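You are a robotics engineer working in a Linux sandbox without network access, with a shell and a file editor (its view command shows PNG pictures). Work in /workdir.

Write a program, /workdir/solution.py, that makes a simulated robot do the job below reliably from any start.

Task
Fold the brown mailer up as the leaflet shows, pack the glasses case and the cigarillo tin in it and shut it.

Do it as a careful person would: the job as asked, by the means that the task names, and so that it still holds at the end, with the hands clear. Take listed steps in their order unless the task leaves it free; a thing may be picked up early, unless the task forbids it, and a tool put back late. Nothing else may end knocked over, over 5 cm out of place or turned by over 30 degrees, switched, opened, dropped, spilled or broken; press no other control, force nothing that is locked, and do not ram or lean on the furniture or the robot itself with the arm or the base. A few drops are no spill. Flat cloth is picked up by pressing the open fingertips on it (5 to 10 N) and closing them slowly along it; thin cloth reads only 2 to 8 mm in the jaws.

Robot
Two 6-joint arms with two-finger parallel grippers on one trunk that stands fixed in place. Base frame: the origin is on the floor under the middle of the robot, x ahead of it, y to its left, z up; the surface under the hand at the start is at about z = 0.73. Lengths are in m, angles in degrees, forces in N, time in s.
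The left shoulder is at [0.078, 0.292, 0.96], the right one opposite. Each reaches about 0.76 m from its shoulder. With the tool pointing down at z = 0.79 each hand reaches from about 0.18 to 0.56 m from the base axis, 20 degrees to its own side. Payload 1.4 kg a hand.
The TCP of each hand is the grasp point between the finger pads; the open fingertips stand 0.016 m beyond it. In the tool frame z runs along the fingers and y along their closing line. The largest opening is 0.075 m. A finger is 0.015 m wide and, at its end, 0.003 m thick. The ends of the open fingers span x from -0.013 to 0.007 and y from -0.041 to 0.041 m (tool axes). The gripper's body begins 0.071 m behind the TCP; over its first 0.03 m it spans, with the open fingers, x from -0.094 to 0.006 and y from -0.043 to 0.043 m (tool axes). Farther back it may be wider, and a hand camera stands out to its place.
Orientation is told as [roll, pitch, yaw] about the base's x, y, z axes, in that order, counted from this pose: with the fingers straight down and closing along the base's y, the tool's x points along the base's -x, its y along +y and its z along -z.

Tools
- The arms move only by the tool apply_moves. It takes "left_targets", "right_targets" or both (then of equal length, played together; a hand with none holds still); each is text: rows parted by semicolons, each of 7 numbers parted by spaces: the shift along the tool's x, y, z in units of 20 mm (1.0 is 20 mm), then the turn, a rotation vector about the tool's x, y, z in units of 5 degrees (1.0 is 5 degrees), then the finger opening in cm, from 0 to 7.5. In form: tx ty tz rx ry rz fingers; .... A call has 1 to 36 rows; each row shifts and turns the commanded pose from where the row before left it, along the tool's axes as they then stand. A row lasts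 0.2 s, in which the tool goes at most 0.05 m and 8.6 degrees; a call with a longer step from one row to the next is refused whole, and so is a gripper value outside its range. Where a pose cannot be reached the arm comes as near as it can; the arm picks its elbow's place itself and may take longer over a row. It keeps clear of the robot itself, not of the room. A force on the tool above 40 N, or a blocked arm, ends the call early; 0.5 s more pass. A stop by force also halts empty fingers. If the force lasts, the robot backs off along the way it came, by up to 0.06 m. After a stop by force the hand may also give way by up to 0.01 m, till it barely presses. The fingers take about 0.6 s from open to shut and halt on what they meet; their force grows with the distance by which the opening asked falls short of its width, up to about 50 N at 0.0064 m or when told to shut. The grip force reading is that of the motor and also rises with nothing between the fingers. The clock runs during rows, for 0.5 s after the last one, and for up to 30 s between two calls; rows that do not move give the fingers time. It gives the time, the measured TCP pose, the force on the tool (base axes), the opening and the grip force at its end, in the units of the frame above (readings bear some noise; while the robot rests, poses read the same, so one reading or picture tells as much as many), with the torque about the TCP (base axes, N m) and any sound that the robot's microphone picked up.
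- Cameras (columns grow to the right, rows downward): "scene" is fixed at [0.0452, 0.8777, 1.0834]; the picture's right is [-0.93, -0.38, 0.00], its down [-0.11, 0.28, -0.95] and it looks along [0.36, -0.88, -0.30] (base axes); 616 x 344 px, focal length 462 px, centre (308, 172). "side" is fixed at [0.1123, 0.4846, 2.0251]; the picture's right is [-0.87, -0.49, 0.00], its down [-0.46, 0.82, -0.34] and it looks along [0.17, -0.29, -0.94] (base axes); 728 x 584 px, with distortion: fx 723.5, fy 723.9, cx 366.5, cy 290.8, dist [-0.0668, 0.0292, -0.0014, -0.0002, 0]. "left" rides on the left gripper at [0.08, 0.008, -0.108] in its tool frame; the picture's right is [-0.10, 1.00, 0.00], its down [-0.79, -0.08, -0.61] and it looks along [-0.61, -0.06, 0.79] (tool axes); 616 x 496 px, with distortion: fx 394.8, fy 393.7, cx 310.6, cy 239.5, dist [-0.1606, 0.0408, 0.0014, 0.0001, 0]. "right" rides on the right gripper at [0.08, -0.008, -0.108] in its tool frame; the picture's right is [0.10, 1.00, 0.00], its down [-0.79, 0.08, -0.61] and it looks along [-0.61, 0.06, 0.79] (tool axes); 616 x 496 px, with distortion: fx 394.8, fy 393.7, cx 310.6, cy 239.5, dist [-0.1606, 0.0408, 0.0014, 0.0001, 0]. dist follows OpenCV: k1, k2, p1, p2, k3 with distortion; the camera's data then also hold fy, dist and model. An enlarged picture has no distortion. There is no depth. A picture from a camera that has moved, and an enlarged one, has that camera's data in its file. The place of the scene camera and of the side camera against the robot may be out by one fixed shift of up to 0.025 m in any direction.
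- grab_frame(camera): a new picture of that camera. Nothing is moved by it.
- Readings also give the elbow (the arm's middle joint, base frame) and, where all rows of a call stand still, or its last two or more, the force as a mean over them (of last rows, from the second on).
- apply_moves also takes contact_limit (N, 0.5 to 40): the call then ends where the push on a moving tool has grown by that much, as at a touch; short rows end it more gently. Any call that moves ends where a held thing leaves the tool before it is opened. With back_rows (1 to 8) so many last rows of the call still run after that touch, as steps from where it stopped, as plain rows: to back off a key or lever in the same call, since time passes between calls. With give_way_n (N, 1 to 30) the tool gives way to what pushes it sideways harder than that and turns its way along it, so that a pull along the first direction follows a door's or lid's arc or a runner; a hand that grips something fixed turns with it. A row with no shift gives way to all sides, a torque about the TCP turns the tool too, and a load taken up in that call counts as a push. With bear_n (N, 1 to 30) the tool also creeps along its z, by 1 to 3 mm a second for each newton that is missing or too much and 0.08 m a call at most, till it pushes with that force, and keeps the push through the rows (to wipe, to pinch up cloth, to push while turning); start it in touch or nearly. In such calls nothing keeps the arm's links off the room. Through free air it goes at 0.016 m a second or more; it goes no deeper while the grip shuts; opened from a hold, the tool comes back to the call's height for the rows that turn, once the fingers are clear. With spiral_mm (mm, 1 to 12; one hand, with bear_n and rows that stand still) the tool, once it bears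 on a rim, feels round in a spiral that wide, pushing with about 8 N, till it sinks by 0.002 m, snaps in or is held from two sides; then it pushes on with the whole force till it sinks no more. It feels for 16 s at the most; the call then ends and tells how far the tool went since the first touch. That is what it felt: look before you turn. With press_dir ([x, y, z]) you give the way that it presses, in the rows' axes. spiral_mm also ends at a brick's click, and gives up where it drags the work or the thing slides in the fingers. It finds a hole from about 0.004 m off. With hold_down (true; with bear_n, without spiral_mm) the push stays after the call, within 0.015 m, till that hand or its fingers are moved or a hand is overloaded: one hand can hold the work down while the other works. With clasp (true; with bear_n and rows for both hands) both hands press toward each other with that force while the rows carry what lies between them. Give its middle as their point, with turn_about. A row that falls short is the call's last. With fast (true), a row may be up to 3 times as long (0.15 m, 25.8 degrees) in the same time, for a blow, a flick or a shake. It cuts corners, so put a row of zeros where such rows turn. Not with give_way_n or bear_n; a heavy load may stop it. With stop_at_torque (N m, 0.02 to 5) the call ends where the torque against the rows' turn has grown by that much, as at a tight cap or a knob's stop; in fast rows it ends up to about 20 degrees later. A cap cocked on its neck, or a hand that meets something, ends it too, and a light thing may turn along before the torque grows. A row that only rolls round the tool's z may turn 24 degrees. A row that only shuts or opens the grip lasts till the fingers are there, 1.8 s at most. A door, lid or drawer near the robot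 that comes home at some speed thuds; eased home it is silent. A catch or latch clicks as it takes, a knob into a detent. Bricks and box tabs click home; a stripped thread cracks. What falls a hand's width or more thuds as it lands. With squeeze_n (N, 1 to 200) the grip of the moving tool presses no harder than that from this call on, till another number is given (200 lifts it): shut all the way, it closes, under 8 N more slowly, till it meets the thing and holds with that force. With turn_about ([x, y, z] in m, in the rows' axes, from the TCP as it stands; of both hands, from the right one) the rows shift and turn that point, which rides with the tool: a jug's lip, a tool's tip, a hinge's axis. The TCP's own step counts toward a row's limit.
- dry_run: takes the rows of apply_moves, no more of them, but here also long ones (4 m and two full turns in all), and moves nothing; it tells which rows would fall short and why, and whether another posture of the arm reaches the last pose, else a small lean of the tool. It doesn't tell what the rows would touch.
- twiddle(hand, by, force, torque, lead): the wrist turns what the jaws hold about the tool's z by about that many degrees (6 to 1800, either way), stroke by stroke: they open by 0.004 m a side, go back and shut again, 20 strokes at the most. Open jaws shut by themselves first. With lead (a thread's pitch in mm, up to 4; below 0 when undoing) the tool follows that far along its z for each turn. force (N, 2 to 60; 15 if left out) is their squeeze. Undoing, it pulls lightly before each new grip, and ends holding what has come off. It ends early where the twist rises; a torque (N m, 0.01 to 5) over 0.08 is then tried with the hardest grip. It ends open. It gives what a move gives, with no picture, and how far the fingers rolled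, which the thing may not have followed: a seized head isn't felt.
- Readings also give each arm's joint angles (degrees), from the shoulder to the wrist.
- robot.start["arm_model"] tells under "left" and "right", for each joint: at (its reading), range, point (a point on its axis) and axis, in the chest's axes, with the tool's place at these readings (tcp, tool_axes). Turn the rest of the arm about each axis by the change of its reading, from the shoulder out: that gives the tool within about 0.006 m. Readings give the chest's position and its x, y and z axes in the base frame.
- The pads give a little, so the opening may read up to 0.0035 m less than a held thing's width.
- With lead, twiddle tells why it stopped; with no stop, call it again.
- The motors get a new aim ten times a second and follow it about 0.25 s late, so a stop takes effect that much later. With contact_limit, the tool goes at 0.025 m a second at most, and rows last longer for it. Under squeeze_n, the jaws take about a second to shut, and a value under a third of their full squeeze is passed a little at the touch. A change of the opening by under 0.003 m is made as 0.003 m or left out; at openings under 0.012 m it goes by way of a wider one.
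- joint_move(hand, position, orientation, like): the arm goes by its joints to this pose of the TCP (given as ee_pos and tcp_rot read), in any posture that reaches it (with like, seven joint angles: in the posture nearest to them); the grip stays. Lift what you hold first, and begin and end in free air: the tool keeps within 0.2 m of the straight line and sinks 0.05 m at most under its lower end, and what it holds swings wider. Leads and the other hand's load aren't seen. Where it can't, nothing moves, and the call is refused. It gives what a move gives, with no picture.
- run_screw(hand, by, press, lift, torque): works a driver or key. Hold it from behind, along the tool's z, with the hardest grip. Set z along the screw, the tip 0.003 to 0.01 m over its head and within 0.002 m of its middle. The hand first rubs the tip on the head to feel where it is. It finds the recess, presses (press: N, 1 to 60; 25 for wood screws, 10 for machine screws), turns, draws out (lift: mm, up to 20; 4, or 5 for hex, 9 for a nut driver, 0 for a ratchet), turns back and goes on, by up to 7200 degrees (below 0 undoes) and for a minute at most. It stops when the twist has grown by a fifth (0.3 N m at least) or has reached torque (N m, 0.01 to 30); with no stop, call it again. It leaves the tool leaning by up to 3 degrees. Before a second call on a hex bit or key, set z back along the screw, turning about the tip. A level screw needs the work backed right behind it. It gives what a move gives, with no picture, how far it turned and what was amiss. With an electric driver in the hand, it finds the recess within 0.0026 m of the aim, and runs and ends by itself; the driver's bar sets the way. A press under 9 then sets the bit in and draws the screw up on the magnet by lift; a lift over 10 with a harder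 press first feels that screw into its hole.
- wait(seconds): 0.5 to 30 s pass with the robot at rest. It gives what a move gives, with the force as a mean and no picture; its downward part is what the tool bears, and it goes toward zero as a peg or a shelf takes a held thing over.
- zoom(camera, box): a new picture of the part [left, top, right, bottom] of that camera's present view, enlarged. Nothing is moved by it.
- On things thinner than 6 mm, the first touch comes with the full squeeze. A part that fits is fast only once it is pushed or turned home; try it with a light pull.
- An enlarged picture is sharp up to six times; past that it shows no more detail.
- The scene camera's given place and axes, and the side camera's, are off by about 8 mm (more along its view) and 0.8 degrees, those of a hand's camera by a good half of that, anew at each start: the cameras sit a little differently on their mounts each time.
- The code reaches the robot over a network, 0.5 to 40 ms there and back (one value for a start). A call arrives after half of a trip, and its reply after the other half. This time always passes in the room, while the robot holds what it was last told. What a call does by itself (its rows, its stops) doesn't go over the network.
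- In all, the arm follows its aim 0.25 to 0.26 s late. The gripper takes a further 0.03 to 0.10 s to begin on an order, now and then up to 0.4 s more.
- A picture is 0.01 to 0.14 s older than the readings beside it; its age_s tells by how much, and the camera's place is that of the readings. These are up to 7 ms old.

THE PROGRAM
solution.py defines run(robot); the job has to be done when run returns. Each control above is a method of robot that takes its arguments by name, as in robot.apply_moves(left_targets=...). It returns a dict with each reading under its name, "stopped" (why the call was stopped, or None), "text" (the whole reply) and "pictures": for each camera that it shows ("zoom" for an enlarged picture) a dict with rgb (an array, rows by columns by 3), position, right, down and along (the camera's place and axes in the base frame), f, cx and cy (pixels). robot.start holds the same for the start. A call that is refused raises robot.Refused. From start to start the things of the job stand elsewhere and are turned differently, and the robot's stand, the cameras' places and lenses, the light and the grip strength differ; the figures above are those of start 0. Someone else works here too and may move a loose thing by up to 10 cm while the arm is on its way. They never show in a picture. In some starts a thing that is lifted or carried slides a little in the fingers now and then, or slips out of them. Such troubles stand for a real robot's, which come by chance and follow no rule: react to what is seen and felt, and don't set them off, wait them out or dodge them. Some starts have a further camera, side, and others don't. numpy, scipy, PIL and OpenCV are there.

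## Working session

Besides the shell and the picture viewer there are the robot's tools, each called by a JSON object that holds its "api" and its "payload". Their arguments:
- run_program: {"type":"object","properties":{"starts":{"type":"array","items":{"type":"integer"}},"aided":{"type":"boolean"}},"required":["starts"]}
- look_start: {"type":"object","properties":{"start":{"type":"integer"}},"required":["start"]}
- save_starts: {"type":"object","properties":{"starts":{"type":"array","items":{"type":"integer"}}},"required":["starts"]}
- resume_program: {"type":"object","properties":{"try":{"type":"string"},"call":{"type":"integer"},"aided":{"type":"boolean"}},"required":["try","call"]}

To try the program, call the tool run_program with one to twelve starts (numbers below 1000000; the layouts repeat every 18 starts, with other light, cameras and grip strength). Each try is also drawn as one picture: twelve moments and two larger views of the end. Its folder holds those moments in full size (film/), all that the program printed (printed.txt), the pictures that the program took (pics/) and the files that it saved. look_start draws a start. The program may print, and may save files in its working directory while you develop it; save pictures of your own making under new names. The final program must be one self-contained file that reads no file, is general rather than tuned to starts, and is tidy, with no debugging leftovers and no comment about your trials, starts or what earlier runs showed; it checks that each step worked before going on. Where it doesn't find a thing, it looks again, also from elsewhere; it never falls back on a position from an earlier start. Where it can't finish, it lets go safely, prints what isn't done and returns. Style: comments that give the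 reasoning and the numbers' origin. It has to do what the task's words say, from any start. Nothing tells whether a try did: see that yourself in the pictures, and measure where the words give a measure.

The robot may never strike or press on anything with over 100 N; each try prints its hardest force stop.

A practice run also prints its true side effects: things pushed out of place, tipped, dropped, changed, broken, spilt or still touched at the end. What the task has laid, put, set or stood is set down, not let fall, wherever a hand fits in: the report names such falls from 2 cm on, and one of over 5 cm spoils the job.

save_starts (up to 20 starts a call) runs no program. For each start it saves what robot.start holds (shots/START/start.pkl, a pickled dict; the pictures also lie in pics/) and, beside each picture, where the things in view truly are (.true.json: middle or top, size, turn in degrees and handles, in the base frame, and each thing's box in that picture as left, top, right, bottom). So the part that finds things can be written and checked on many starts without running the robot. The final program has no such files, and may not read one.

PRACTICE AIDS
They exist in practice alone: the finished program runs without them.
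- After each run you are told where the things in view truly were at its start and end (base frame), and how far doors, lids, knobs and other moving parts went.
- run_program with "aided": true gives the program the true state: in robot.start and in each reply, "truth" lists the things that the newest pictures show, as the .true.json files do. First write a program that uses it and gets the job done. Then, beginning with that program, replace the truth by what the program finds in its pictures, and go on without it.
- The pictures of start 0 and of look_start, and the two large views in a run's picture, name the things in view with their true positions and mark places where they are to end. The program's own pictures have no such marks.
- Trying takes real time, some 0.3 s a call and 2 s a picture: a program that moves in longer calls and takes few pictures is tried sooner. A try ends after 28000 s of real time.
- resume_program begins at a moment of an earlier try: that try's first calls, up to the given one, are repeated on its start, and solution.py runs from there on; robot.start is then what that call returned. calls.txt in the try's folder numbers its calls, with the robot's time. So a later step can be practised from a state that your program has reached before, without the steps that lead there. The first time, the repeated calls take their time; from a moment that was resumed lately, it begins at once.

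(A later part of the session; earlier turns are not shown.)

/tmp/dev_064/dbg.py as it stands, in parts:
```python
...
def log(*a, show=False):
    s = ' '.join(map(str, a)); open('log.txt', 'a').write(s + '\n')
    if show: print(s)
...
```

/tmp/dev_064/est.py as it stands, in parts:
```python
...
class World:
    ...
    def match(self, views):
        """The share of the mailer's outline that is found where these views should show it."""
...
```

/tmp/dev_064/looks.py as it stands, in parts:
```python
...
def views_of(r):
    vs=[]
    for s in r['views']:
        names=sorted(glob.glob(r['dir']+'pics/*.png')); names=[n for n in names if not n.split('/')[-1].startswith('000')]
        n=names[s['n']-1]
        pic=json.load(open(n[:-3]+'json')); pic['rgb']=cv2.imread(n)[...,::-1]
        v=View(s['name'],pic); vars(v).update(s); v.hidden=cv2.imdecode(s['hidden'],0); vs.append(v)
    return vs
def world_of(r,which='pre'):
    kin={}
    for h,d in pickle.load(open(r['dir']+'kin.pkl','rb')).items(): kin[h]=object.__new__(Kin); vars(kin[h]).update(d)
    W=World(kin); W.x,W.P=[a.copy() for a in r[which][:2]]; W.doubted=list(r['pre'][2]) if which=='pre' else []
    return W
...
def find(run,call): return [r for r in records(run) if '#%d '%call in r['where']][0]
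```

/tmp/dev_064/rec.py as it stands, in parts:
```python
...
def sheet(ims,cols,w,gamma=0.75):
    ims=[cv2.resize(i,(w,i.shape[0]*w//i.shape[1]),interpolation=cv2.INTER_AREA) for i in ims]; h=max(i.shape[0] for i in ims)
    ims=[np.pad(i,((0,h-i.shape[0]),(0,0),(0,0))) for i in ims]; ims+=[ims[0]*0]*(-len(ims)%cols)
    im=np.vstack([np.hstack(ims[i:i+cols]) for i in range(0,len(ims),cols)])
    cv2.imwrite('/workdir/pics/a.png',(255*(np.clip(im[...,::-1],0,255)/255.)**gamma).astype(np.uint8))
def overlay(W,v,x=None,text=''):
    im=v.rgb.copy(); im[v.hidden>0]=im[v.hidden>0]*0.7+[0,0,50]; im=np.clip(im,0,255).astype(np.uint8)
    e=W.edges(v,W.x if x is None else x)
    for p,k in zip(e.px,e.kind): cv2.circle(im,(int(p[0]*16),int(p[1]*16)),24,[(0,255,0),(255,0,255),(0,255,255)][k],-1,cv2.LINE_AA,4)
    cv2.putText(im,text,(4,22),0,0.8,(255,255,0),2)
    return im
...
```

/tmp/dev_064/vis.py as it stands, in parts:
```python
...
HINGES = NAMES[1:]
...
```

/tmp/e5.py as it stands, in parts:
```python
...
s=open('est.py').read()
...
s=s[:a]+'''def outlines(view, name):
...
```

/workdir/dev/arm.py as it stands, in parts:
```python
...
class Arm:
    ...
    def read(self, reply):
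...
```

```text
truly, parts that move: brown mailer front wall turns from 90 (shut) to 0 (open) degrees: 0 at the start, 0 to 150.2 on the way, 89.4 at the end; brown mailer right front ear turns from 90 (shut) to 0 (open) degrees: -0 at the start, -41 to 153.7 on the way, 89.5 at the end; brown mailer right outer wall turns from 90 (shut) to 0 (open) degrees: -0 at the start, -0 to 90.4 on the way, 89.6 at the end; brown mailer left front ear turns from 90 (shut) to 0 (open) degrees: -0 at the start, -36.5 to 152 on the way, 89.5 at the end; brown mailer right wall top turns from 90 (shut) to 0 (open) degrees: 0 at the start, 0 to 98.8 on the way, 88.7 at the end; brown mailer right inner wall turns from 90 (shut) to 0 (open) degrees: 0 at the start, 0 to 109.9 on the way, 90.7 at the end; brown mailer left outer wall turns from 90 (shut) to 0 (open) degrees: -0 at the start, -0 to 90.3 on the way, 89.6 at the end; brown mailer back wall turns from 90 (shut) to 0 (open) degrees: -0 at the start, -0.7 to 92.3 on the way, 90.8 at the end
END 730 s

start 109: the program ran to its end; ended at 839 s after 551 calls; force stops 0; side effects: none; picture: runs/066_start109/film.png
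truly, at the start (base frame, m): brown mailer middle [0.31, 0.297, 0.731], turned -62.0 degrees; glasses case middle [0.345, -0.119, 0.748], turned 66.0 degrees; brown mailer inside top [0.313, 0.299, 0.733], turned -62.0 degrees; cigarillo tin middle [0.265, -0.083, 0.747], turned 66.0 degrees; grey parts board middle [0.306, -0.101, 0.734], turned 66.0 degrees; brown mailer right front ear middle [0.287, 0.146, 0.731], turned to -0.0 degrees (shut 90.0, open 0.0); brown mailer left outer wall middle [0.247, 0.413, 0.731], turned to -0.0 degrees (shut 90.0, open 0.0); brown mailer back wall middle [0.392, 0.341, 0.731], turned to -0.0 degrees (shut 90.0, open 0.0); brown mailer left back ear middle [0.333, 0.447, 0.731], turned to 0.0 degrees (shut 90.0, open 0.0); brown mailer front wall middle [0.228, 0.253, 0.731], turned to 0.0 degrees (shut 90.0, open 0.0); brown mailer left wall top middle [0.229, 0.446, 0.731], turned to 0.0 degrees (shut 90.0, open 0.0); brown mailer left front ear middle [0.172, 0.36, 0.731], turned to -0.0 degrees (shut 90.0, open 0.0); brown mailer right inner wall middle [0.408, 0.115, 0.731], turned to 0.0 degrees (shut 90.0, open 0.0); brown mailer right wall top middle [0.39, 0.147, 0.731], turned to 0.0 degrees (shut 90.0, open 0.0); brown mailer left inner wall middle [0.212, 0.479, 0.731], turned to 0.0 degrees (shut 90.0, open 0.0); brown mailer right outer wall middle [0.373, 0.18, 0.731], turned to -0.0 degrees (shut 90.0, open 0.0)
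truly, at the end (base frame, m): brown mailer middle [0.375, 0.168, 0.731], turned -87.0 degrees; brown mailer inside top [0.379, 0.168, 0.733], turned -87.0 degrees; cigarillo tin middle [0.379, 0.17, 0.763], turned 94.0 degrees; brown mailer left wall top middle [0.371, 0.263, 0.8], turned to 89.2 degrees (shut 90.0, open 0.0); brown mailer left front ear middle [0.338, 0.262, 0.764], turned to 89.5 degrees (shut 90.0, open 0.0); brown mailer left outer wall middle [0.37, 0.267, 0.766], turned to 89.6 degrees (shut 90.0, open 0.0); brown mailer left inner wall middle [0.371, 0.259, 0.766], turned to 90.2 degrees (shut 90.0, open 0.0); brown mailer left lid wing middle [0.373, 0.252, 0.772], turned to 97.5 degrees (shut 90.0, open 0.0); brown mailer left back ear middle [0.403, 0.265, 0.764], turned to 89.5 degrees (shut 90.0, open 0.0); grey parts board middle [0.306, -0.101, 0.734], turned 66.0 degrees; brown mailer lid middle [0.376, 0.168, 0.797], turned to 91.4 degrees (shut 90.0, open 0.0); brown mailer front wall middle [0.316, 0.165, 0.765], turned to 89.4 degrees (shut 90.0, open 0.0); brown mailer tuck flap middle [0.319, 0.166, 0.764], turned to 88.2 degrees (shut 90.0, open 0.0); brown mailer back wall middle [0.433, 0.171, 0.766], turned to 90.8 degrees (shut 90.0, open 0.0); brown mailer right wall top middle [0.379, 0.073, 0.8], turned to 89.0 degrees (shut 90.0, open 0.0); brown mailer right front ear middle [0.346, 0.072, 0.764], turned to 89.5 degrees (shut 90.0, open 0.0)
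truly, parts that move: brown mailer right front ear turns from 90 (shut) to 0 (open) degrees: -0 at the start, -27.3 to 153.5 on the way, 89.5 at the end; brown mailer left outer wall turns from 90 (shut) to 0 (open) degrees: -0 at the start, -0 to 90.2 on the way, 89.6 at the end; brown mailer back wall turns from 90 (shut) to 0 (open) degrees: -0 at the start, -0.2 to 91.2 on the way, 90.8 at the end; brown mailer left back ear turns from 90 (shut) to 0 (open) degrees: 0 at the start, 0 to 151.3 on the way, 89.5 at the end; brown mailer front wall turns from 90 (shut) to 0 (open) degrees: 0 at the start, 0 to 146.3 on the way, 89.4 at the end; brown mailer left wall top turns from 90 (shut) to 0 (open) degrees: 0 at the start, 0 to 99 on the way, 89.2 at the end; brown mailer left front ear turns from 90 (shut) to 0 (open) degrees: -0 at the start, -21.8 to 152.7 on the way, 89.5 at the end; brown mailer right inner wall turns from 90 (shut) to 0 (open) degrees: 0 at the start, 0 to 110.3 on the way, 90.4 at the end
121.4 #91 TROUBLE the panel did not come up
END 839 s
```

```bash
cd /workdir; awk '/^-- 9 /,/^END/' runs/066_start100/log.txt | grep -v "travel\|lift_off" | cut -c1-200
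```

```text
-- 9 raise the back wall and roll the right side #239
   hold right [ -6. -11.   5.] [ 22. -23.  -9.]
393.1 #244 hold:1290 0.4s LOOK m0.89 box [-0.9  0.6  1.1]  
396.1 #245 hold:1299 |  | r [-10 -10 6] e[-4 1 2] g0 F[-4 -4 23]
   option -12
399.8 #249 back_wall:1618 0.4s LOOK m0.87 box [-0.7  0.5  1. ]  
401.6 #250 back_wall:1620 |  | l [83 96 26] e[-4 1 -2] g30 F[0 0 0]
403.5 #251 back_wall:1621 | bearL=90 | l [83 95 24] e[-4 0 -4] g2 F[-5 -1 2]
408.1 #252 back_wall:1635 | back=57 box 359 190 5 t0 | l [42 100 32] e[-14 5 -14] g2 F[2 2 -1]
410.8 #253 back_wall:1643 | back=20 bearL=88 | l [66 98 39] e[-7 3 -5] g30 F[-2 0 1]
410.8 #256 back_wall:1644 2.0s LOOK m0.76 box [-0.5  0.7  1. ]  
   best -20
415.2 #257 back_wall:1620 |  | l [78 94 36] e[1 -1 -3] g30 F[-3 0 0]
417.2 #258 back_wall:1621 | bearL=90 | l [76 95 37] e[-1 0 -2] g2 F[-4 0 1]
419.5 #259 slide:1371 |  | l [75 95 37] e[-1 0 -2] g2 F[-3 0 0] r [-7 -11 21] e[-4 3 -3] g0 F[-1 0 -1]
419.5 #259 TROUBLE the left arm cannot reach [0.5 0.3 0.8]
   STOP stopped in row 4 (right hand): the force on the tool passed its limit at 40 N (the readings are from after the stop); the commanded pose is now the me
422.3 #262 recover:2021 | front=88 outerL=24 | r [-15 -21 -2] e[0 0 0] g0 F[-1 0 2]
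422.3 #262 TROUBLE stopped in row 4 (right hand): the force on the tool passed its limit at 40 N (the reading
424.0 #263 recover:2021 |  | r [-14 -21 2] e[-11 -7 -3] g0 F[-3 0 19]
425.4 #264 let_go:1253 | bearL=88 | l [75 94 37] e[0 -1 0] g30 F[-1 0 0]
   best 0.0
425.4 #264 let_go:1260 |  | l [75 94 37] e[0 -1 0] g30 F[-1 0 0]
425.4 #264 TROUBLE the left arm cannot reach [0.4 0.3 0.8]
426.1 #265 recover:2021 |  | r [-14 -21 2] e[-11 -7 -3] g0 F[-2 0 18]
427.3 #266 let_go:1253 |  | l [75 94 37] e[0 -1 0] g30 F[-1 1 0]
   best 0.0
427.3 #266 let_go:1260 |  | l [75 94 37] e[0 -1 0] g30 F[-1 1 0]
427.3 #266 TROUBLE the left arm cannot reach [0.4 0.3 0.8]
428.0 #267 recover:2021 |  | r [-14 -21 1] e[-11 -7 -3] g0 F[-2 1 18]
429.2 #268 let_go:1253 |  | l [75 94 37] e[0 -1 0] g30 F[0 1 0]
   best 0.0
429.2 #268 let_go:1260 |  | l [75 94 37] e[0 -1 0] g30 F[0 1 0]
429.2 #268 TROUBLE the left arm cannot reach [0.4 0.3 0.8]
430.0 #269 recover:2021 |  | r [-14 -21 1] e[-11 -7 -3] g0 F[-2 0 17]
431.1 #270 let_go:1253 |  | l [75 94 37] e[0 -1 0] g30 F[0 0 -1]
   best 0.0
431.1 #270 let_go:1260 |  | l [75 94 37] e[0 -1 0] g30 F[0 0 -1]
Not done: raise the back wall and roll the right side (the left arm cannot reach [0.4 0.3 0.8]).
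432.3 #271 let_go:1253 |  | l [75 94 37] e[0 -1 0] g30 F[0 1 0]
   best 0.0
432.3 #271 let_go:1260 |  | l [75 94 37] e[0 -1 0] g30 F[0 1 0]
The hands could not be parked (the left arm cannot reach [0.4 0.3 0.8]).
END 432 s
```

```bash
cd /workdir && grep -v "travel\|lift_off\|best" runs/066_start98/log.txt | cut -c1-200 | awk '/^-- 13 /,/^-- 16/' | head -70
```

```text
-- 13 fold the flap #399
   hold left [-59.  47.  49.] [ -0. -40. -90.]
620.3 #404 hold:1290 0.7s LOOK m0.63 box [-0.1 -0.6  0.1]  
622.3 #405 hold:1293 |  | l [-65 47 46] e[-6 0 -2] g30 F[0 0 1]
623.6 #406 hold:1294 |  box 385 160 0 t0 case 391 162 743 180 t0  tin 388 166 763 180 t0 | l [-61 46 46] e[-2 -1 -2] g3 F[0 0 2]
625.0 #407 hold:1299 |  box 384 160 0 t0 case 390 162 744 180 t0 | l [-60 46 47] e[-1 -1 -2] g3 F[2 0 11]
   option (90, 104)
630.9 #411 flap:1865 0.7s LOOK m0.51 box [1.9 0.4 0.1]  
630.9 #411 TROUBLE the mailer is not where it was
633.3 #412 let_go:1253 |  case 390 162 743 180 t0 | l [-61 46 46] e[-2 -1 -2] g30 F[0 0 1]
634.9 #413 let_go:1260 |  | l [-61 74 99] e[-2 1 -1] g30 F[0 0 -2]
646.6 #416 survey:1174 |  | l [-51 168 292] e[-1 -1 -3] g0 F[-1 0 -1] r [-50 -278 294] e[1 2 -1] g0 F[-1 -2 -2]
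648.4 #419 survey:1174 |  | l [-130 167 221] e[-4 -3 -3] g0 F[0 1 0] r [-127 -277 221] e[0 3 -3] g0 F[1 0 0]
   hold left [-59.  47.  49.] [  0. -40. -90.]
658.1 #426 hold:1290 0.8s LOOK m0.70 box [0.4 0.4 0.1]  
660.4 #427 hold:1293 |  | l [-63 47 48] e[-4 0 -1] g30 F[0 -1 1]
661.7 #428 hold:1294 |  box 382 161 0 t0 case 388 162 743 180 t0  tin 385 166 763 180 t0 | l [-61 49 46] e[-2 2 -2] g3 F[-1 0 2]
663.0 #429 hold:1299 |  | l [-61 48 47] e[-2 1 -2] g2 F[-1 1 11]
   option (90, 104)
670.2 #433 flap:1865 0.7s LOOK m0.55 box [ 1.2 -0.9 -0.2]  
672.5 #434 flap:1866 |  case 388 162 743 180 t0 | r [62 -44 206] e[0 1 1] g40 F[-2 -2 0]
673.8 #435 flap:1868 |  | r [64 -44 205] e[2 1 -1] g2 F[-3 -2 2]
682.3 #437 flap:1870 | flap=103 box 382 160 0 t0 | r [48 -44 181] e[4 1 2] g2 F[-3 0 1] l [-60 47 47] e[-2 0 -2] g2 F[1 1 11]
685.2 #438 flap:1871 | flap=58 box 382 161 0 t0 | r [51 -45 196] e[3 0 0] g2 F[-1 0 -1] l [-60 48 47] e[-2 1 -2] g2 F[1 0 9]
686.5 #439 let_go:1253 | flap=56 | r [48 -45 194] e[1 0 -2] g30 F[-1 0 -2]
687.9 #440 let_go:1260 |  case 388 162 744 180 t0 | r [48 -106 193] e[0 -1 -3] g30 F[2 1 -1]
687.9 #443 flap:1874 1.9s LOOK m0.49 box [ 1.2 -0.9 -0.2]  
687.9 #443 TROUBLE the mailer is not where it was
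691.7 #444 let_go:1253 |  case 388 162 743 180 t0 | l [-61 47 46] e[-3 0 -3] g30 F[1 0 1]
693.2 #445 let_go:1260 |  | l [-60 72 99] e[-2 0 -1] g30 F[1 0 -1]
694.3 #446 let_go:1253 |  | r [47 -106 193] e[0 -1 -3] g30 F[1 1 -2]
695.4 #447 let_go:1260 |  | r [48 -147 193] e[1 -2 -3] g30 F[1 1 -1]
707.5 #450 survey:1174 |  | l [-48 169 294] e[0 -1 -1] g0 F[1 1 -1] r [-49 -279 295] e[-2 1 0] g0 F[-2 -2 -1]
709.2 #453 survey:1174 |  | l [-125 168 222] e[-2 -1 -2] g0 F[1 -1 1] r [-124 -281 221] e[-2 -1 -3] g0 F[0 -1 0]
-- 14 fold the right wing #456
   hold left [-59.  47.  49.] [ -0. -40. -90.]
719.8 #460 hold:1290 0.8s LOOK m0.66 box [-0.  -0.5  0.1] flap+5 
721.9 #461 hold:1293 |  | l [-64 47 46] e[-5 0 -3] g30 F[0 0 0]
723.2 #462 hold:1294 |  box 380 161 0 t0 case 387 162 743 181 t0  tin 384 166 763 181 t0 | l [-61 46 46] e[-2 -1 -3] g3 F[0 1 4]
724.5 #463 hold:1299 |  | l [-61 45 46] e[-2 -2 -2] g3 F[0 2 10]
   option (-90, 75, 0)
730.6 #467 wing:1900 0.7s LOOK m0.57 box [ 2.3 -1.6  0.2] flap+5 
732.6 #468 wing:1902 |  case 387 162 743 181 t0 | r [118 -133 123] e[-4 0 -1] g75 F[-2 -1 2]
   STOP stopped in row 31 (right hand): the held thing left the tool; the commanded pose is now the measured one
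740.9 #470 wing:1905 | wingR=172 lid=2 box 381 161 1 t0  tin 385 166 763 181 t0 | r [59 -55 127] e[-4 4 2] g6 F[1 3 1] l [-59 48 46] e[0 0 -3] g3 F[0 0 8]
743.6 #471 wing:1906 |  | r [58 -55 127] e[-4 4 2] g6 F[0 3 2]
746.1 #472 wing:1908 | wingR=100 case 387 162 744 181 t0 | r [60 -142 121] e[3 -5 -5] g73 F[1 1 -2] l [-59 48 46] e[0 0 -3] g3 F[1 1 10]
746.1 #475 wing:1910 2.1s LOOK m0.65 box [ 3.  -1.9 -0.1] wingR+23 flap+4 
-- 15 fold the left wing #475
750.0 #476 let_go:1253 |  case 387 162 743 181 t0 | l [-61 50 46] e[-1 1 -3] g30 F[0 -1 0]
751.7 #477 let_go:1260 |  | l [-62 81 99] e[-2 -1 -1] g30 F[0 -1 -2]
   hold right [-59. -26.  48.] [  0. -25.  90.]
756.3 #481 hold:1290 0.7s LOOK m0.67 box [ 1.  -1.  -0.3] wingR+23 flap+4 
758.4 #482 hold:1293 |  | r [-61 -31 43] e[-2 -4 -4] g30 F[0 -1 0]
759.7 #483 hold:1294 |  box 380 161 0 t0 case 386 162 743 180 t0  tin 384 166 763 180 t0 | r [-59 -29 42] e[0 -3 -6] g2 F[1 -1 4]
761.0 #484 hold:1299 |  | r [-59 -28 43] e[0 -1 -5] g2 F[1 -2 9]
   option (90, 38, 12)
769.5 #488 wing:1900 0.7s LOOK m0.61 box [-0.1 -0.5  0.7] wingR+23 flap+4 
771.5 #489 wing:1902 |  | l [118 137 123] e[-1 1 -4] g75 F[3 2 0]
778.3 #490 wing:1905 | wingL=172 lid=1 box 381 161 0 t0 case 387 162 744 180 t0 | l [59 56 130] e[-2 -5 4] g7 F[-1 -2 -1] r [-58 -28 42] e[-1 -1 -6] g2 F[0 0 8]
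781.0 #491 wing:1906 |  | l [58 57 131] e[-3 -5 4] g7 F[-2 -3 1]
783.4 #492 wing:1908 | wingL=98 case 387 162 743 180 t0 | l [55 141 126] e[-1 1 -2] g73 F[-2 -2 1] r [-58 -28 42] e[-1 -1 -6] g2 F[1 -1 10]
783.4 #495 wing:1910 1.9s LOOK m0.66 box [-1.9 -0.6  0.9] wingR+23 flap+4 
-- 16 shut the lid #495
```

```bash
cd /workdir && python3 - <<'EOF'
import glob, re, collections
D = collections.defaultdict(list)
for f in sorted(glob.glob('runs/06[1246]_*/log.txt')):
    k = 0
    for l in open(f):
        m = re.match(r'-- (\d+)', l)
        if m: k = int(m.group(1))
        m = re.search(r'LOOK m([\d.]+) box \[([^\]]*)\]', l)
        if m:
            e = [abs(float(x)) for x in m.group(2).split()]
            D[k].append((float(m.group(1)), f.split('/')[1][:3] + '/' + f.split('start')[1].split('/')[0], round(max(e[:2]))))
for k in sorted(D): print(k, len(D[k]), ' '.join('%.2f@%s(%d)' % x for x in sorted(D[k])[:6]))
EOF
cat /tmp/l2.py; cat dev/looks.py
```

```text
1 196 0.69@062/62(2) 0.70@066/98(2) 0.71@062/56(1) 0.72@062/62(1) 0.72@066/98(1) 0.73@061/47(1)
2 96 0.71@066/98(0) 0.72@066/98(1) 0.77@062/62(1) 0.81@062/62(1) 0.83@061/47(2) 0.83@062/56(1)
3 198 0.67@066/98(0) 0.69@066/98(0) 0.71@066/98(0) 0.71@066/98(0) 0.75@062/62(0) 0.76@062/62(0)
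4 245 0.63@066/98(2) 0.65@066/98(2) 0.68@061/47(6) 0.70@066/98(0) 0.70@066/98(1) 0.71@061/47(4)
5 138 0.68@066/98(1) 0.74@066/98(1) 0.79@066/98(1) 0.83@061/47(1) 0.84@066/101(2) 0.85@061/44(1)
6 192 0.77@066/98(1) 0.79@066/98(2) 0.80@061/41(6) 0.80@062/41(6) 0.80@062/55(3) 0.80@066/98(1)
7 154 0.73@066/98(1) 0.74@066/98(0) 0.76@066/98(1) 0.83@062/62(0) 0.86@061/41(7) 0.86@062/41(6)
8 196 0.74@066/98(0) 0.76@066/98(1) 0.77@066/98(1) 0.78@066/98(0) 0.81@062/41(6) 0.82@061/41(6)
9 444 0.60@066/98(1) 0.62@066/98(0) 0.62@066/98(1) 0.64@066/98(1) 0.65@064/83(10) 0.65@066/98(0)
10 152 0.01@062/60(32) 0.21@064/85(14) 0.58@066/98(4) 0.60@064/75(6) 0.63@064/81(1) 0.66@066/98(1)
11 95 0.69@066/98(2) 0.70@066/98(2) 0.81@062/41(6) 0.82@061/41(6) 0.87@064/75(1) 0.88@061/41(5)
12 94 0.69@066/98(1) 0.70@066/98(1) 0.81@061/41(5) 0.81@062/41(6) 0.82@061/41(5) 0.82@061/41(5)
13 130 0.49@066/98(1) 0.51@066/98(2) 0.55@066/98(1) 0.63@066/98(1) 0.70@066/98(0) 0.74@062/65(2)
14 85 0.57@066/98(2) 0.58@062/41(4) 0.65@066/98(3) 0.66@066/98(0) 0.76@062/41(4) 0.82@066/101(2)
15 126 0.61@066/98(0) 0.66@066/98(2) 0.67@066/98(1) 0.73@062/41(6) 0.76@062/41(6) 0.78@062/41(5)
16 183 0.69@066/98(1) 0.72@066/98(2) 0.75@066/98(1) 0.82@066/98(0) 0.85@062/41(7) 0.86@062/41(6)
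exec(open('/workdir/dev/looks.py').read())
ims=[]
for run,call in (('062_start58',444),('062_start54',446)):
    r=find(run,call); V_=views_of(r); W=world_of(r,'post')
    print(run,{k: round(v) for k,v in W.angles().items() if k in ('lid','flap','wingL','wingR','back','front')}, {k:round(v) for k,v in r['folds'].items()})
    for lid in (70,76,82,86,89,91.5,95,100):
        x=W.x.copy(); x[W.hinge('lid')]=np.radians(lid)
        print(lid,[round(W.score(v,x,3),1) for v in V_])
    x=W.x.copy(); x[W.hinge('lid')]=np.radians(91.5); x[W.hinge('flap')]=np.radians(88)
    if run=='062_start58': ims+=[overlay(W,v) for v in V_]+[overlay(W,v,x) for v in V_]
sheet(ims,3,560)
# offline replay of recorded looks
exec(open('/workdir/dev/rec.py').read())
import json
def records(run):
    d=glob.glob('/workdir/runs/%s/'%run)[0]; f=open(d+'looks.pkl','rb'); out=[]
    while True:
        try: r=pickle.load(f)
        except EOFError: break
        r['dir']=d; out.append(r)
    return out
def views_of(r):
    vs=[]
    for s in r['views']:
        names=sorted(glob.glob(r['dir']+'pics/*.png')); names=[n for n in names if not n.split('/')[-1].startswith('000')]
        n=names[s['n']-1]
        pic=json.load(open(n[:-3]+'json')); pic['rgb']=cv2.imread(n)[...,::-1]
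        v=View(s['name'],pic); vars(v).update(s); v.hidden=cv2.imdecode(s['hidden'],0); vs.append(v)
    return vs
def world_of(r,which='pre'):
    kin={}
    for h,d in pickle.load(open(r['dir']+'kin.pkl','rb')).items(): kin[h]=object.__new__(Kin); vars(kin[h]).update(d)
    W=World(kin); W.x,W.P=[a.copy() for a in r[which][:2]]; W.doubted=list(r['pre'][2]) if which=='pre' else []
    return W
def true_x(W,r):
    x=W.x.copy(); x[W.at['box']]=r['box']
    for n,a in r['folds'].items():
        if n in HINGES: x[W.hinge(n)]=np.radians(a)
    return x
def find(run,call): return [r for r in records(run) if '#%d '%call in r['where']][0]
```

```bash
cd /workdir && cat > /tmp/l3.py <<'EOF'
exec(open('/workdir/dev/looks.py').read())
ims=[]
for run,call in (('066_start98',443),('066_start98',475)):
    r=find(run,call); V_=views_of(r); W=world_of(r,'post'); W.loose[[HINGES.index(n) for n in HINGES if n[:-1] in ('outer','top','inner','fear','bear')]]=False
    print([ (round(W.match([v]),2)) for v in V_])
    ims+=[overlay(W,v) for v in V_]
sheet(ims,3,520)
EOF
python3 /tmp/l3.py; grep -n "def sheet" -A8 dev/rec.py | head -20
```

```text
[np.float64(0.8), np.float64(0.56), np.float64(0.25)]
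[np.float64(0.65), np.float64(0.88), np.float64(0.32)]
4:def sheet(ims,cols,w,gamma=0.75):
5-    ims=[cv2.resize(i,(w,i.shape[0]*w//i.shape[1]),interpolation=cv2.INTER_AREA) for i in ims]; h=max(i.shape[0] for i in ims)
6-    ims=[np.pad(i,((0,h-i.shape[0]),(0,0),(0,0))) for i in ims]; ims+=[ims[0]*0]*(-len(ims)%cols)
7-    im=np.vstack([np.hstack(ims[i:i+cols]) for i in range(0,len(ims),cols)])
8-    cv2.imwrite('/workdir/pics/a.png',(255*(np.clip(im[...,::-1],0,255)/255.)**gamma).astype(np.uint8))
9-def overlay(W,v,x=None,text=''):
10-    im=v.rgb.copy(); im[v.hidden>0]=im[v.hidden>0]*0.7+[0,0,50]; im=np.clip(im,0,255).astype(np.uint8)
11-    e=W.edges(v,W.x if x is None else x)
12-    for p,k in zip(e.px,e.kind): cv2.circle(im,(int(p[0]*16),int(p[1]*16)),24,[(0,255,0),(255,0,255),(0,255,255)][k],-1,cv2.LINE_AA,4)
```

View /workdir/pics/a.png

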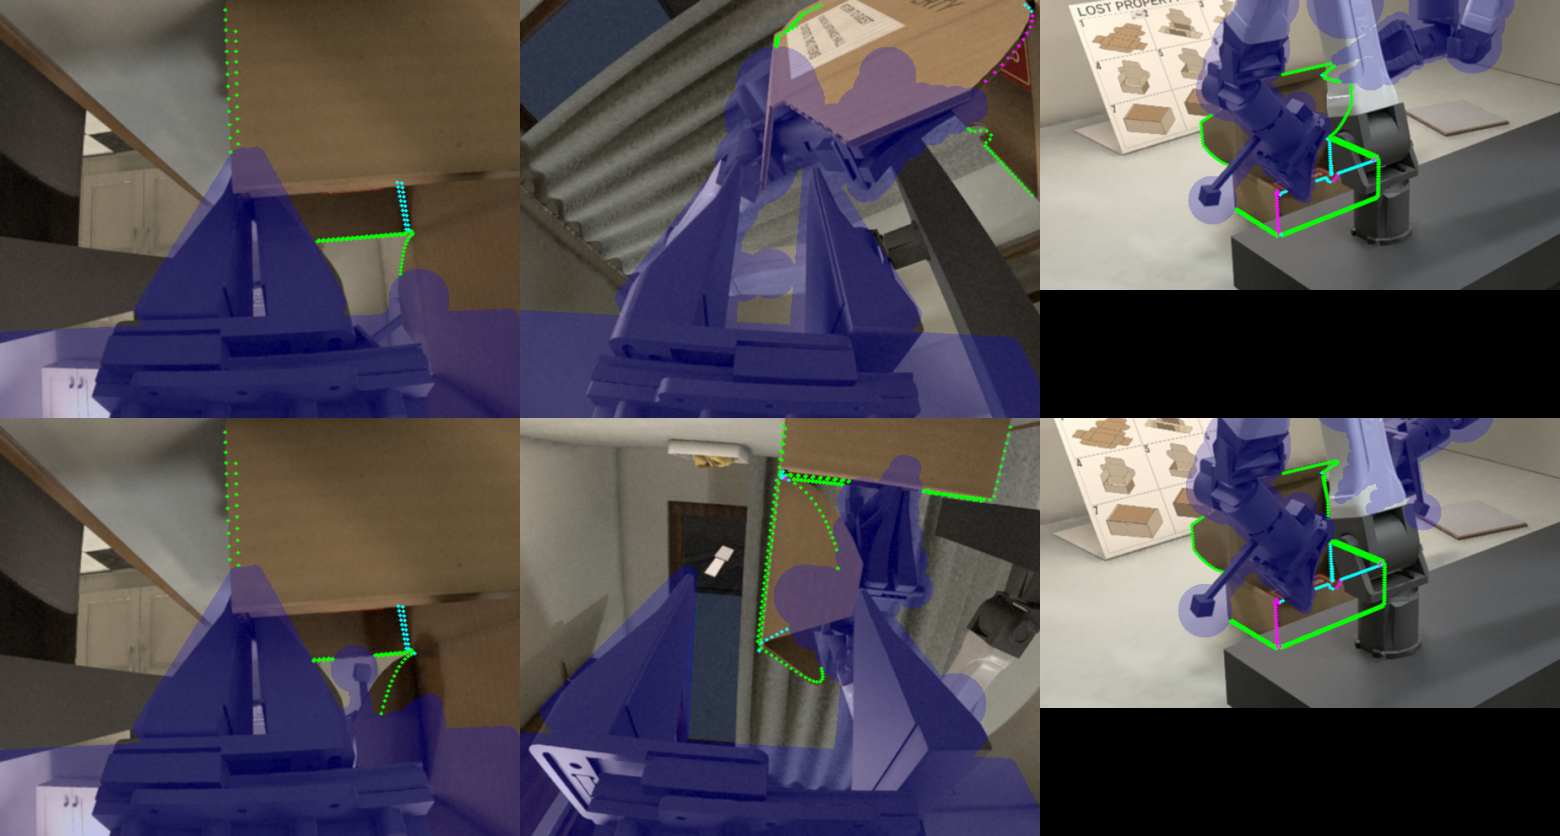

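```bash
cd /workdir && for r in 064_start83 066_start92 066_start101 066_start90 066_start94; do echo == $r; awk '/^-- 16 /,/^END/' runs/$r/log.txt | grep "hold\|TROUBLE" | grep -v travel | cut -c1-170 | head -14; done
```

```text
== 064_start83
   hold right [-25. -96.  71.] [50.  0.  0.]
884.4 #585 hold:1285 0.4s LOOK m0.94 box [ 1.3 -0.7 -0.3] wingL+11 wingR-4 front-3 
885.9 #586 hold:1291 |  | r [-31 -98 79] e[-6 -2 -4] g0 F[0 0 1]
890.0 #591 hold:1293 |  | r [-28 -98 70] e[-3 -3 -3] g0 F[0 0 0]
891.8 #592 hold:1294 |  | r [-48 -131 9] e[-23 -36 -62] g0 F[0 1 1]
891.8 #592 TROUBLE the right hand has slipped off
   hold right [-25. -96.  71.] [50.  0.  0.]
907.6 #603 hold:1285 0.4s LOOK m0.94 box [ 1.4 -0.6 -0.5] wingL+12 wingR-4 
909.1 #604 hold:1291 |  | r [-27 -98 79] e[-2 -2 -4] g0 F[1 -1 1]
913.2 #609 hold:1293 |  | r [-25 -95 72] e[0 0 -1] g0 F[0 0 1]
914.9 #610 hold:1294 |  | r [-24 -95 69] e[1 0 -2] g0 F[0 -1 17]
== 066_start92
   hold right [-25. -96.  71.] [50.  0.  0.]
688.7 #460 hold:1290 0.4s LOOK m0.96 box [ 0.3 -1.3 -0.1] wingR-4 wingL+5 
690.1 #461 hold:1296 |  | r [-29 -97 77] e[-4 -2 -6] g0 F[1 -1 1]
694.2 #466 hold:1298 |  | r [-28 -98 70] e[-3 -2 -3] g0 F[0 -1 2]
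696.0 #467 hold:1299 |  | r [-48 -134 5] e[-23 -38 -66] g0 F[0 0 2]
696.0 #467 TROUBLE the right hand has slipped off
   hold right [-25. -96.  71.] [50.  0.  0.]
713.0 #478 hold:1290 0.5s LOOK m0.96 box [ 0.5 -0.7  0.6] wingR-3 wingL+5 
714.4 #479 hold:1296 |  | r [-28 -99 75] e[-3 -4 -8] g0 F[0 0 2]
718.6 #484 hold:1298 |  | r [-27 -96 71] e[-2 -1 -2] g0 F[1 -1 2]
720.3 #485 hold:1299 |  | r [-27 -94 71] e[-2 1 0] g0 F[-1 -1 16]
== 066_start101
   hold right [-25. -95.  71.] [50.  0.  0.]
788.4 #505 hold:1290 0.4s LOOK m0.94 box [ 1.2  0.2 -0. ] front-3 wingR-3 
789.9 #506 hold:1296 |  | r [-32 -98 72] e[-7 -2 -11] g0 F[0 0 1]
794.2 #511 hold:1298 |  | r [-30 -97 69] e[-5 -1 -4] g0 F[0 0 3]
796.0 #512 hold:1299 |  | r [-49 -137 5] e[-24 -41 -66] g0 F[0 0 1]
796.0 #512 TROUBLE the right hand has slipped off
   hold right [-25. -95.  71.] [50.  0.  0.]
813.2 #523 hold:1290 0.4s LOOK m0.96 box [ 1.8  0.5 -0.3] front-4 wingR-3 
814.7 #524 hold:1296 |  | r [-29 -96 75] e[-4 -1 -8] g0 F[1 -1 1]
818.1 #528 hold:1298 |  | r [-27 -95 71] e[-2 1 -2] g0 F[-1 -1 3]
819.9 #529 hold:1299 |  case 385 179 743 178 t0  tin 386 180 763 178 t0 | r [-27 -93 71] e[-2 3 0] g0 F[-1 -1 16]
== 066_start90
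   hold right [-25. -96.  71.] [50.  0.  0.]
690.9 #455 hold:1290 0.4s LOOK m0.96 box [-0.4  1.9  0.5] wingR-4 
692.4 #456 hold:1296 |  | r [-31 -97 78] e[-6 -2 -5] g0 F[1 -1 1]
695.1 #459 hold:1298 |  | r [-24 -95 73] e[1 1 0] g0 F[0 0 2]
696.8 #460 hold:1299 | outerR=90 | r [-23 -94 72] e[2 2 1] g0 F[-1 0 15]
== 066_start94
   hold right [-25. -96.  71.] [50.  0.  0.]
672.3 #443 hold:1290 0.4s LOOK m0.93 box [-0.4  0.4  0. ]  
673.6 #444 hold:1296 |  | r [-31 -100 78] e[-6 -4 -5] g0 F[0 0 2]
677.7 #449 hold:1298 |  | r [-30 -98 70] e[-5 -2 -3] g0 F[0 -1 2]
679.4 #450 hold:1299 |  case 389 173 743 2 t0 | r [-27 -96 70] e[-2 -1 -1] g0 F[-1 -4 17]
```

```bash
cd /workdir && for r in 066_start91 066_start92 066_start109 064_start79 064_start81; do echo == $r; grep -v "travel\|lift_off\|best\|let_go" runs/$r/log.txt | grep -B11 "did not come up" | grep "raise_edge\|option" | cut -c1-150 | sed 's/raise_edge:[0-9]*//'; done
```

```text
== 066_start91
   option (88, 0, 10, 3)
 50.3 #31  |  | l [84 118 12] e[-4 0 -1] g75 F[0 1 1]
 50.3 #34  0.4s LOOK m0.84 box [-1.4  2.3  0.4]  
 51.5 #35  |  | l [84 117 10] e[-4 -1 -2] g75 F[-1 0 2]
 54.0 #38  |  | l [93 118 5] e[5 0 0] g75 F[1 0 7]
 55.2 #39  |  | l [92 117 5] e[4 5 0] g75 F[4 6 6]
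 58.1 #40  |  box 311 295 28 t0 | l [84 66 44] e[-4 -27 -3] g75 F[0 0 -1] r [28 9 10] e[-5 30 5] g0 F[-2 -1 16]
 59.6 #41  |  | l [88 118 38] e[0 -3 0] g75 F[-1 0 1] r [36 -4 10] e[3 17 5] g0 F[0 -1 16]
 59.6 #44  1.0s LOOK m0.87 box [-1.5  2.6  0.2]  
== 066_start92
   option (26, 24, 7, 5)
156.6 #105  |  | l [-100 19 14] e[-4 -2 0] g75 F[0 0 0]
156.6 #108  0.3s LOOK m0.88 box [0.4 0.3 0.1]  
157.8 #109  |  | l [-100 19 13] e[-4 -3 -1] g75 F[1 1 -2]
161.8 #114  |  | l [-92 22 11] e[4 0 4] g75 F[-2 4 10]
163.0 #115  |  | l [-51 23 20] e[39 1 10] g75 F[1 0 -2]
169.0 #116  |  | l [15 38 82] e[81 17 19] g75 F[0 1 -2] r [28 -3 2] e[-4 -3 -2] g0 F[3 -5 24]
171.3 #117  |  | l [-100 24 47] e[-1 3 -1] g75 F[1 1 -1] r [30 -3 2] e[-1 -3 -1] g0 F[1 -1 21]
171.3 #120  0.9s LOOK m0.88 box [0.2 0.3 0.1]  
== 066_start109
   option (88, 36, 25, 3)
110.5 #76  |  | r [88 -121 9] e[-4 -2 -5] g75 F[0 -1 1]
110.5 #79  0.4s LOOK m0.90 box [-0.1  2.4  0.9]  
111.7 #80  |  | r [89 -120 11] e[-2 -2 -4] g75 F[-2 -2 1]
115.7 #85  |  | r [90 -120 10] e[-1 -1 3] g75 F[-2 0 8]
116.9 #86  |  | r [87 -112 9] e[-4 1 -1] g75 F[-3 -8 3]
119.8 #87  | bearR=28 | r [88 -105 33] e[-4 -12 -19] g75 F[-3 -11 2] l [32 20 2] e[-2 0 -2] g0 F[1 3 19]
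121.4 #88  | bearR=9 | r [88 -125 32] e[-4 -4 -8] g75 F[2 4 -1] l [32 20 2] e[-2 0 -1] g0 F[0 1 18]
121.4 #91  1.0s LOOK m0.91 box [-0.2  2.1  0.8]  
== 064_start79
   option (0, 15)
243.3 #152  |  | l [-9 206 11] e[-4 -1 -1] g75 F[0 1 2]
243.3 #155  0.4s LOOK m0.94 box [-0.4 -0.5  0. ] bearR-3 
244.6 #156  |  | l [-7 206 10] e[-2 -1 -2] g75 F[0 0 0]
247.9 #160  |  | l [-6 208 4] e[-1 1 0] g75 F[-1 -1 8]
249.1 #161  |  | l [-5 201 4] e[0 0 0] g75 F[1 7 6]
255.5 #162  | innerL=-1 | l [-11 138 66] e[-6 -18 -2] g75 F[2 0 -1] r [9 -37 3] e[-5 -6 0] g0 F[1 -3 22]
257.7 #163  |  | l [-6 209 45] e[-1 -1 -1] g75 F[-3 -2 2] r [9 -37 3] e[-5 -6 0] g0 F[-1 -2 21]
257.7 #166  1.0s LOOK m0.94 box [-0.1 -0.1  0.1] bearR-3 
   option (0, 30)
361.0 #229  |  | r [-7 -212 9] e[-2 -5 -4] g75 F[0 0 1]
361.0 #232  0.4s LOOK m0.94 box [-0.4  0.3 -0.1] bearR-3 
362.2 #233  |  | r [-6 -211 7] e[-1 -4 -5] g75 F[0 0 0]
366.3 #238  |  | r [-8 -210 4] e[-3 -3 -1] g75 F[0 -1 9]
367.5 #239  |  | r [-8 -200 4] e[-3 1 0] g75 F[-3 -7 2]
373.9 #240  |  | r [-2 -139 66] e[3 17 -2] g75 F[-2 -3 0] l [11 31 3] e[-3 1 -1] g0 F[0 3 20]
376.1 #241  |  | r [-8 -212 42] e[-3 -2 -4] g75 F[2 2 -1] l [11 31 3] e[-3 1 -1] g0 F[1 1 21]
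376.1 #244  1.2s LOOK m0.95 box [-0.4  0.3 -0. ] bearR-3 topL+3 
== 064_start81
   option (0, 15)
243.3 #153  |  | l [-6 204 11] e[-1 -3 -2] g75 F[0 0 1]
243.3 #156  0.4s LOOK m0.88 box [-0.1  1.3  0.5]  
244.4 #157  |  | l [-7 202 10] e[-2 -5 -2] g75 F[-2 -2 2]
248.5 #162  |  | l [-9 206 5] e[-4 -1 0] g75 F[-1 0 7]
249.7 #163  |  | l [-8 201 5] e[-3 0 0] g75 F[2 7 3]
256.1 #164  | topL=2 innerL=-1 | l [-14 133 65] e[-9 -23 -4] g75 F[2 1 -1] r [12 -32 6] e[-1 -1 2] g0 F[-3 -8 22]
258.4 #165  |  | l [-6 210 43] e[-1 -1 -2] g75 F[-3 -1 0] r [12 -32 6] e[-1 0 1] g0 F[-2 -6 22]
258.4 #168  1.1s LOOK m0.90 box [-0.1  2.4  0.5]  
```

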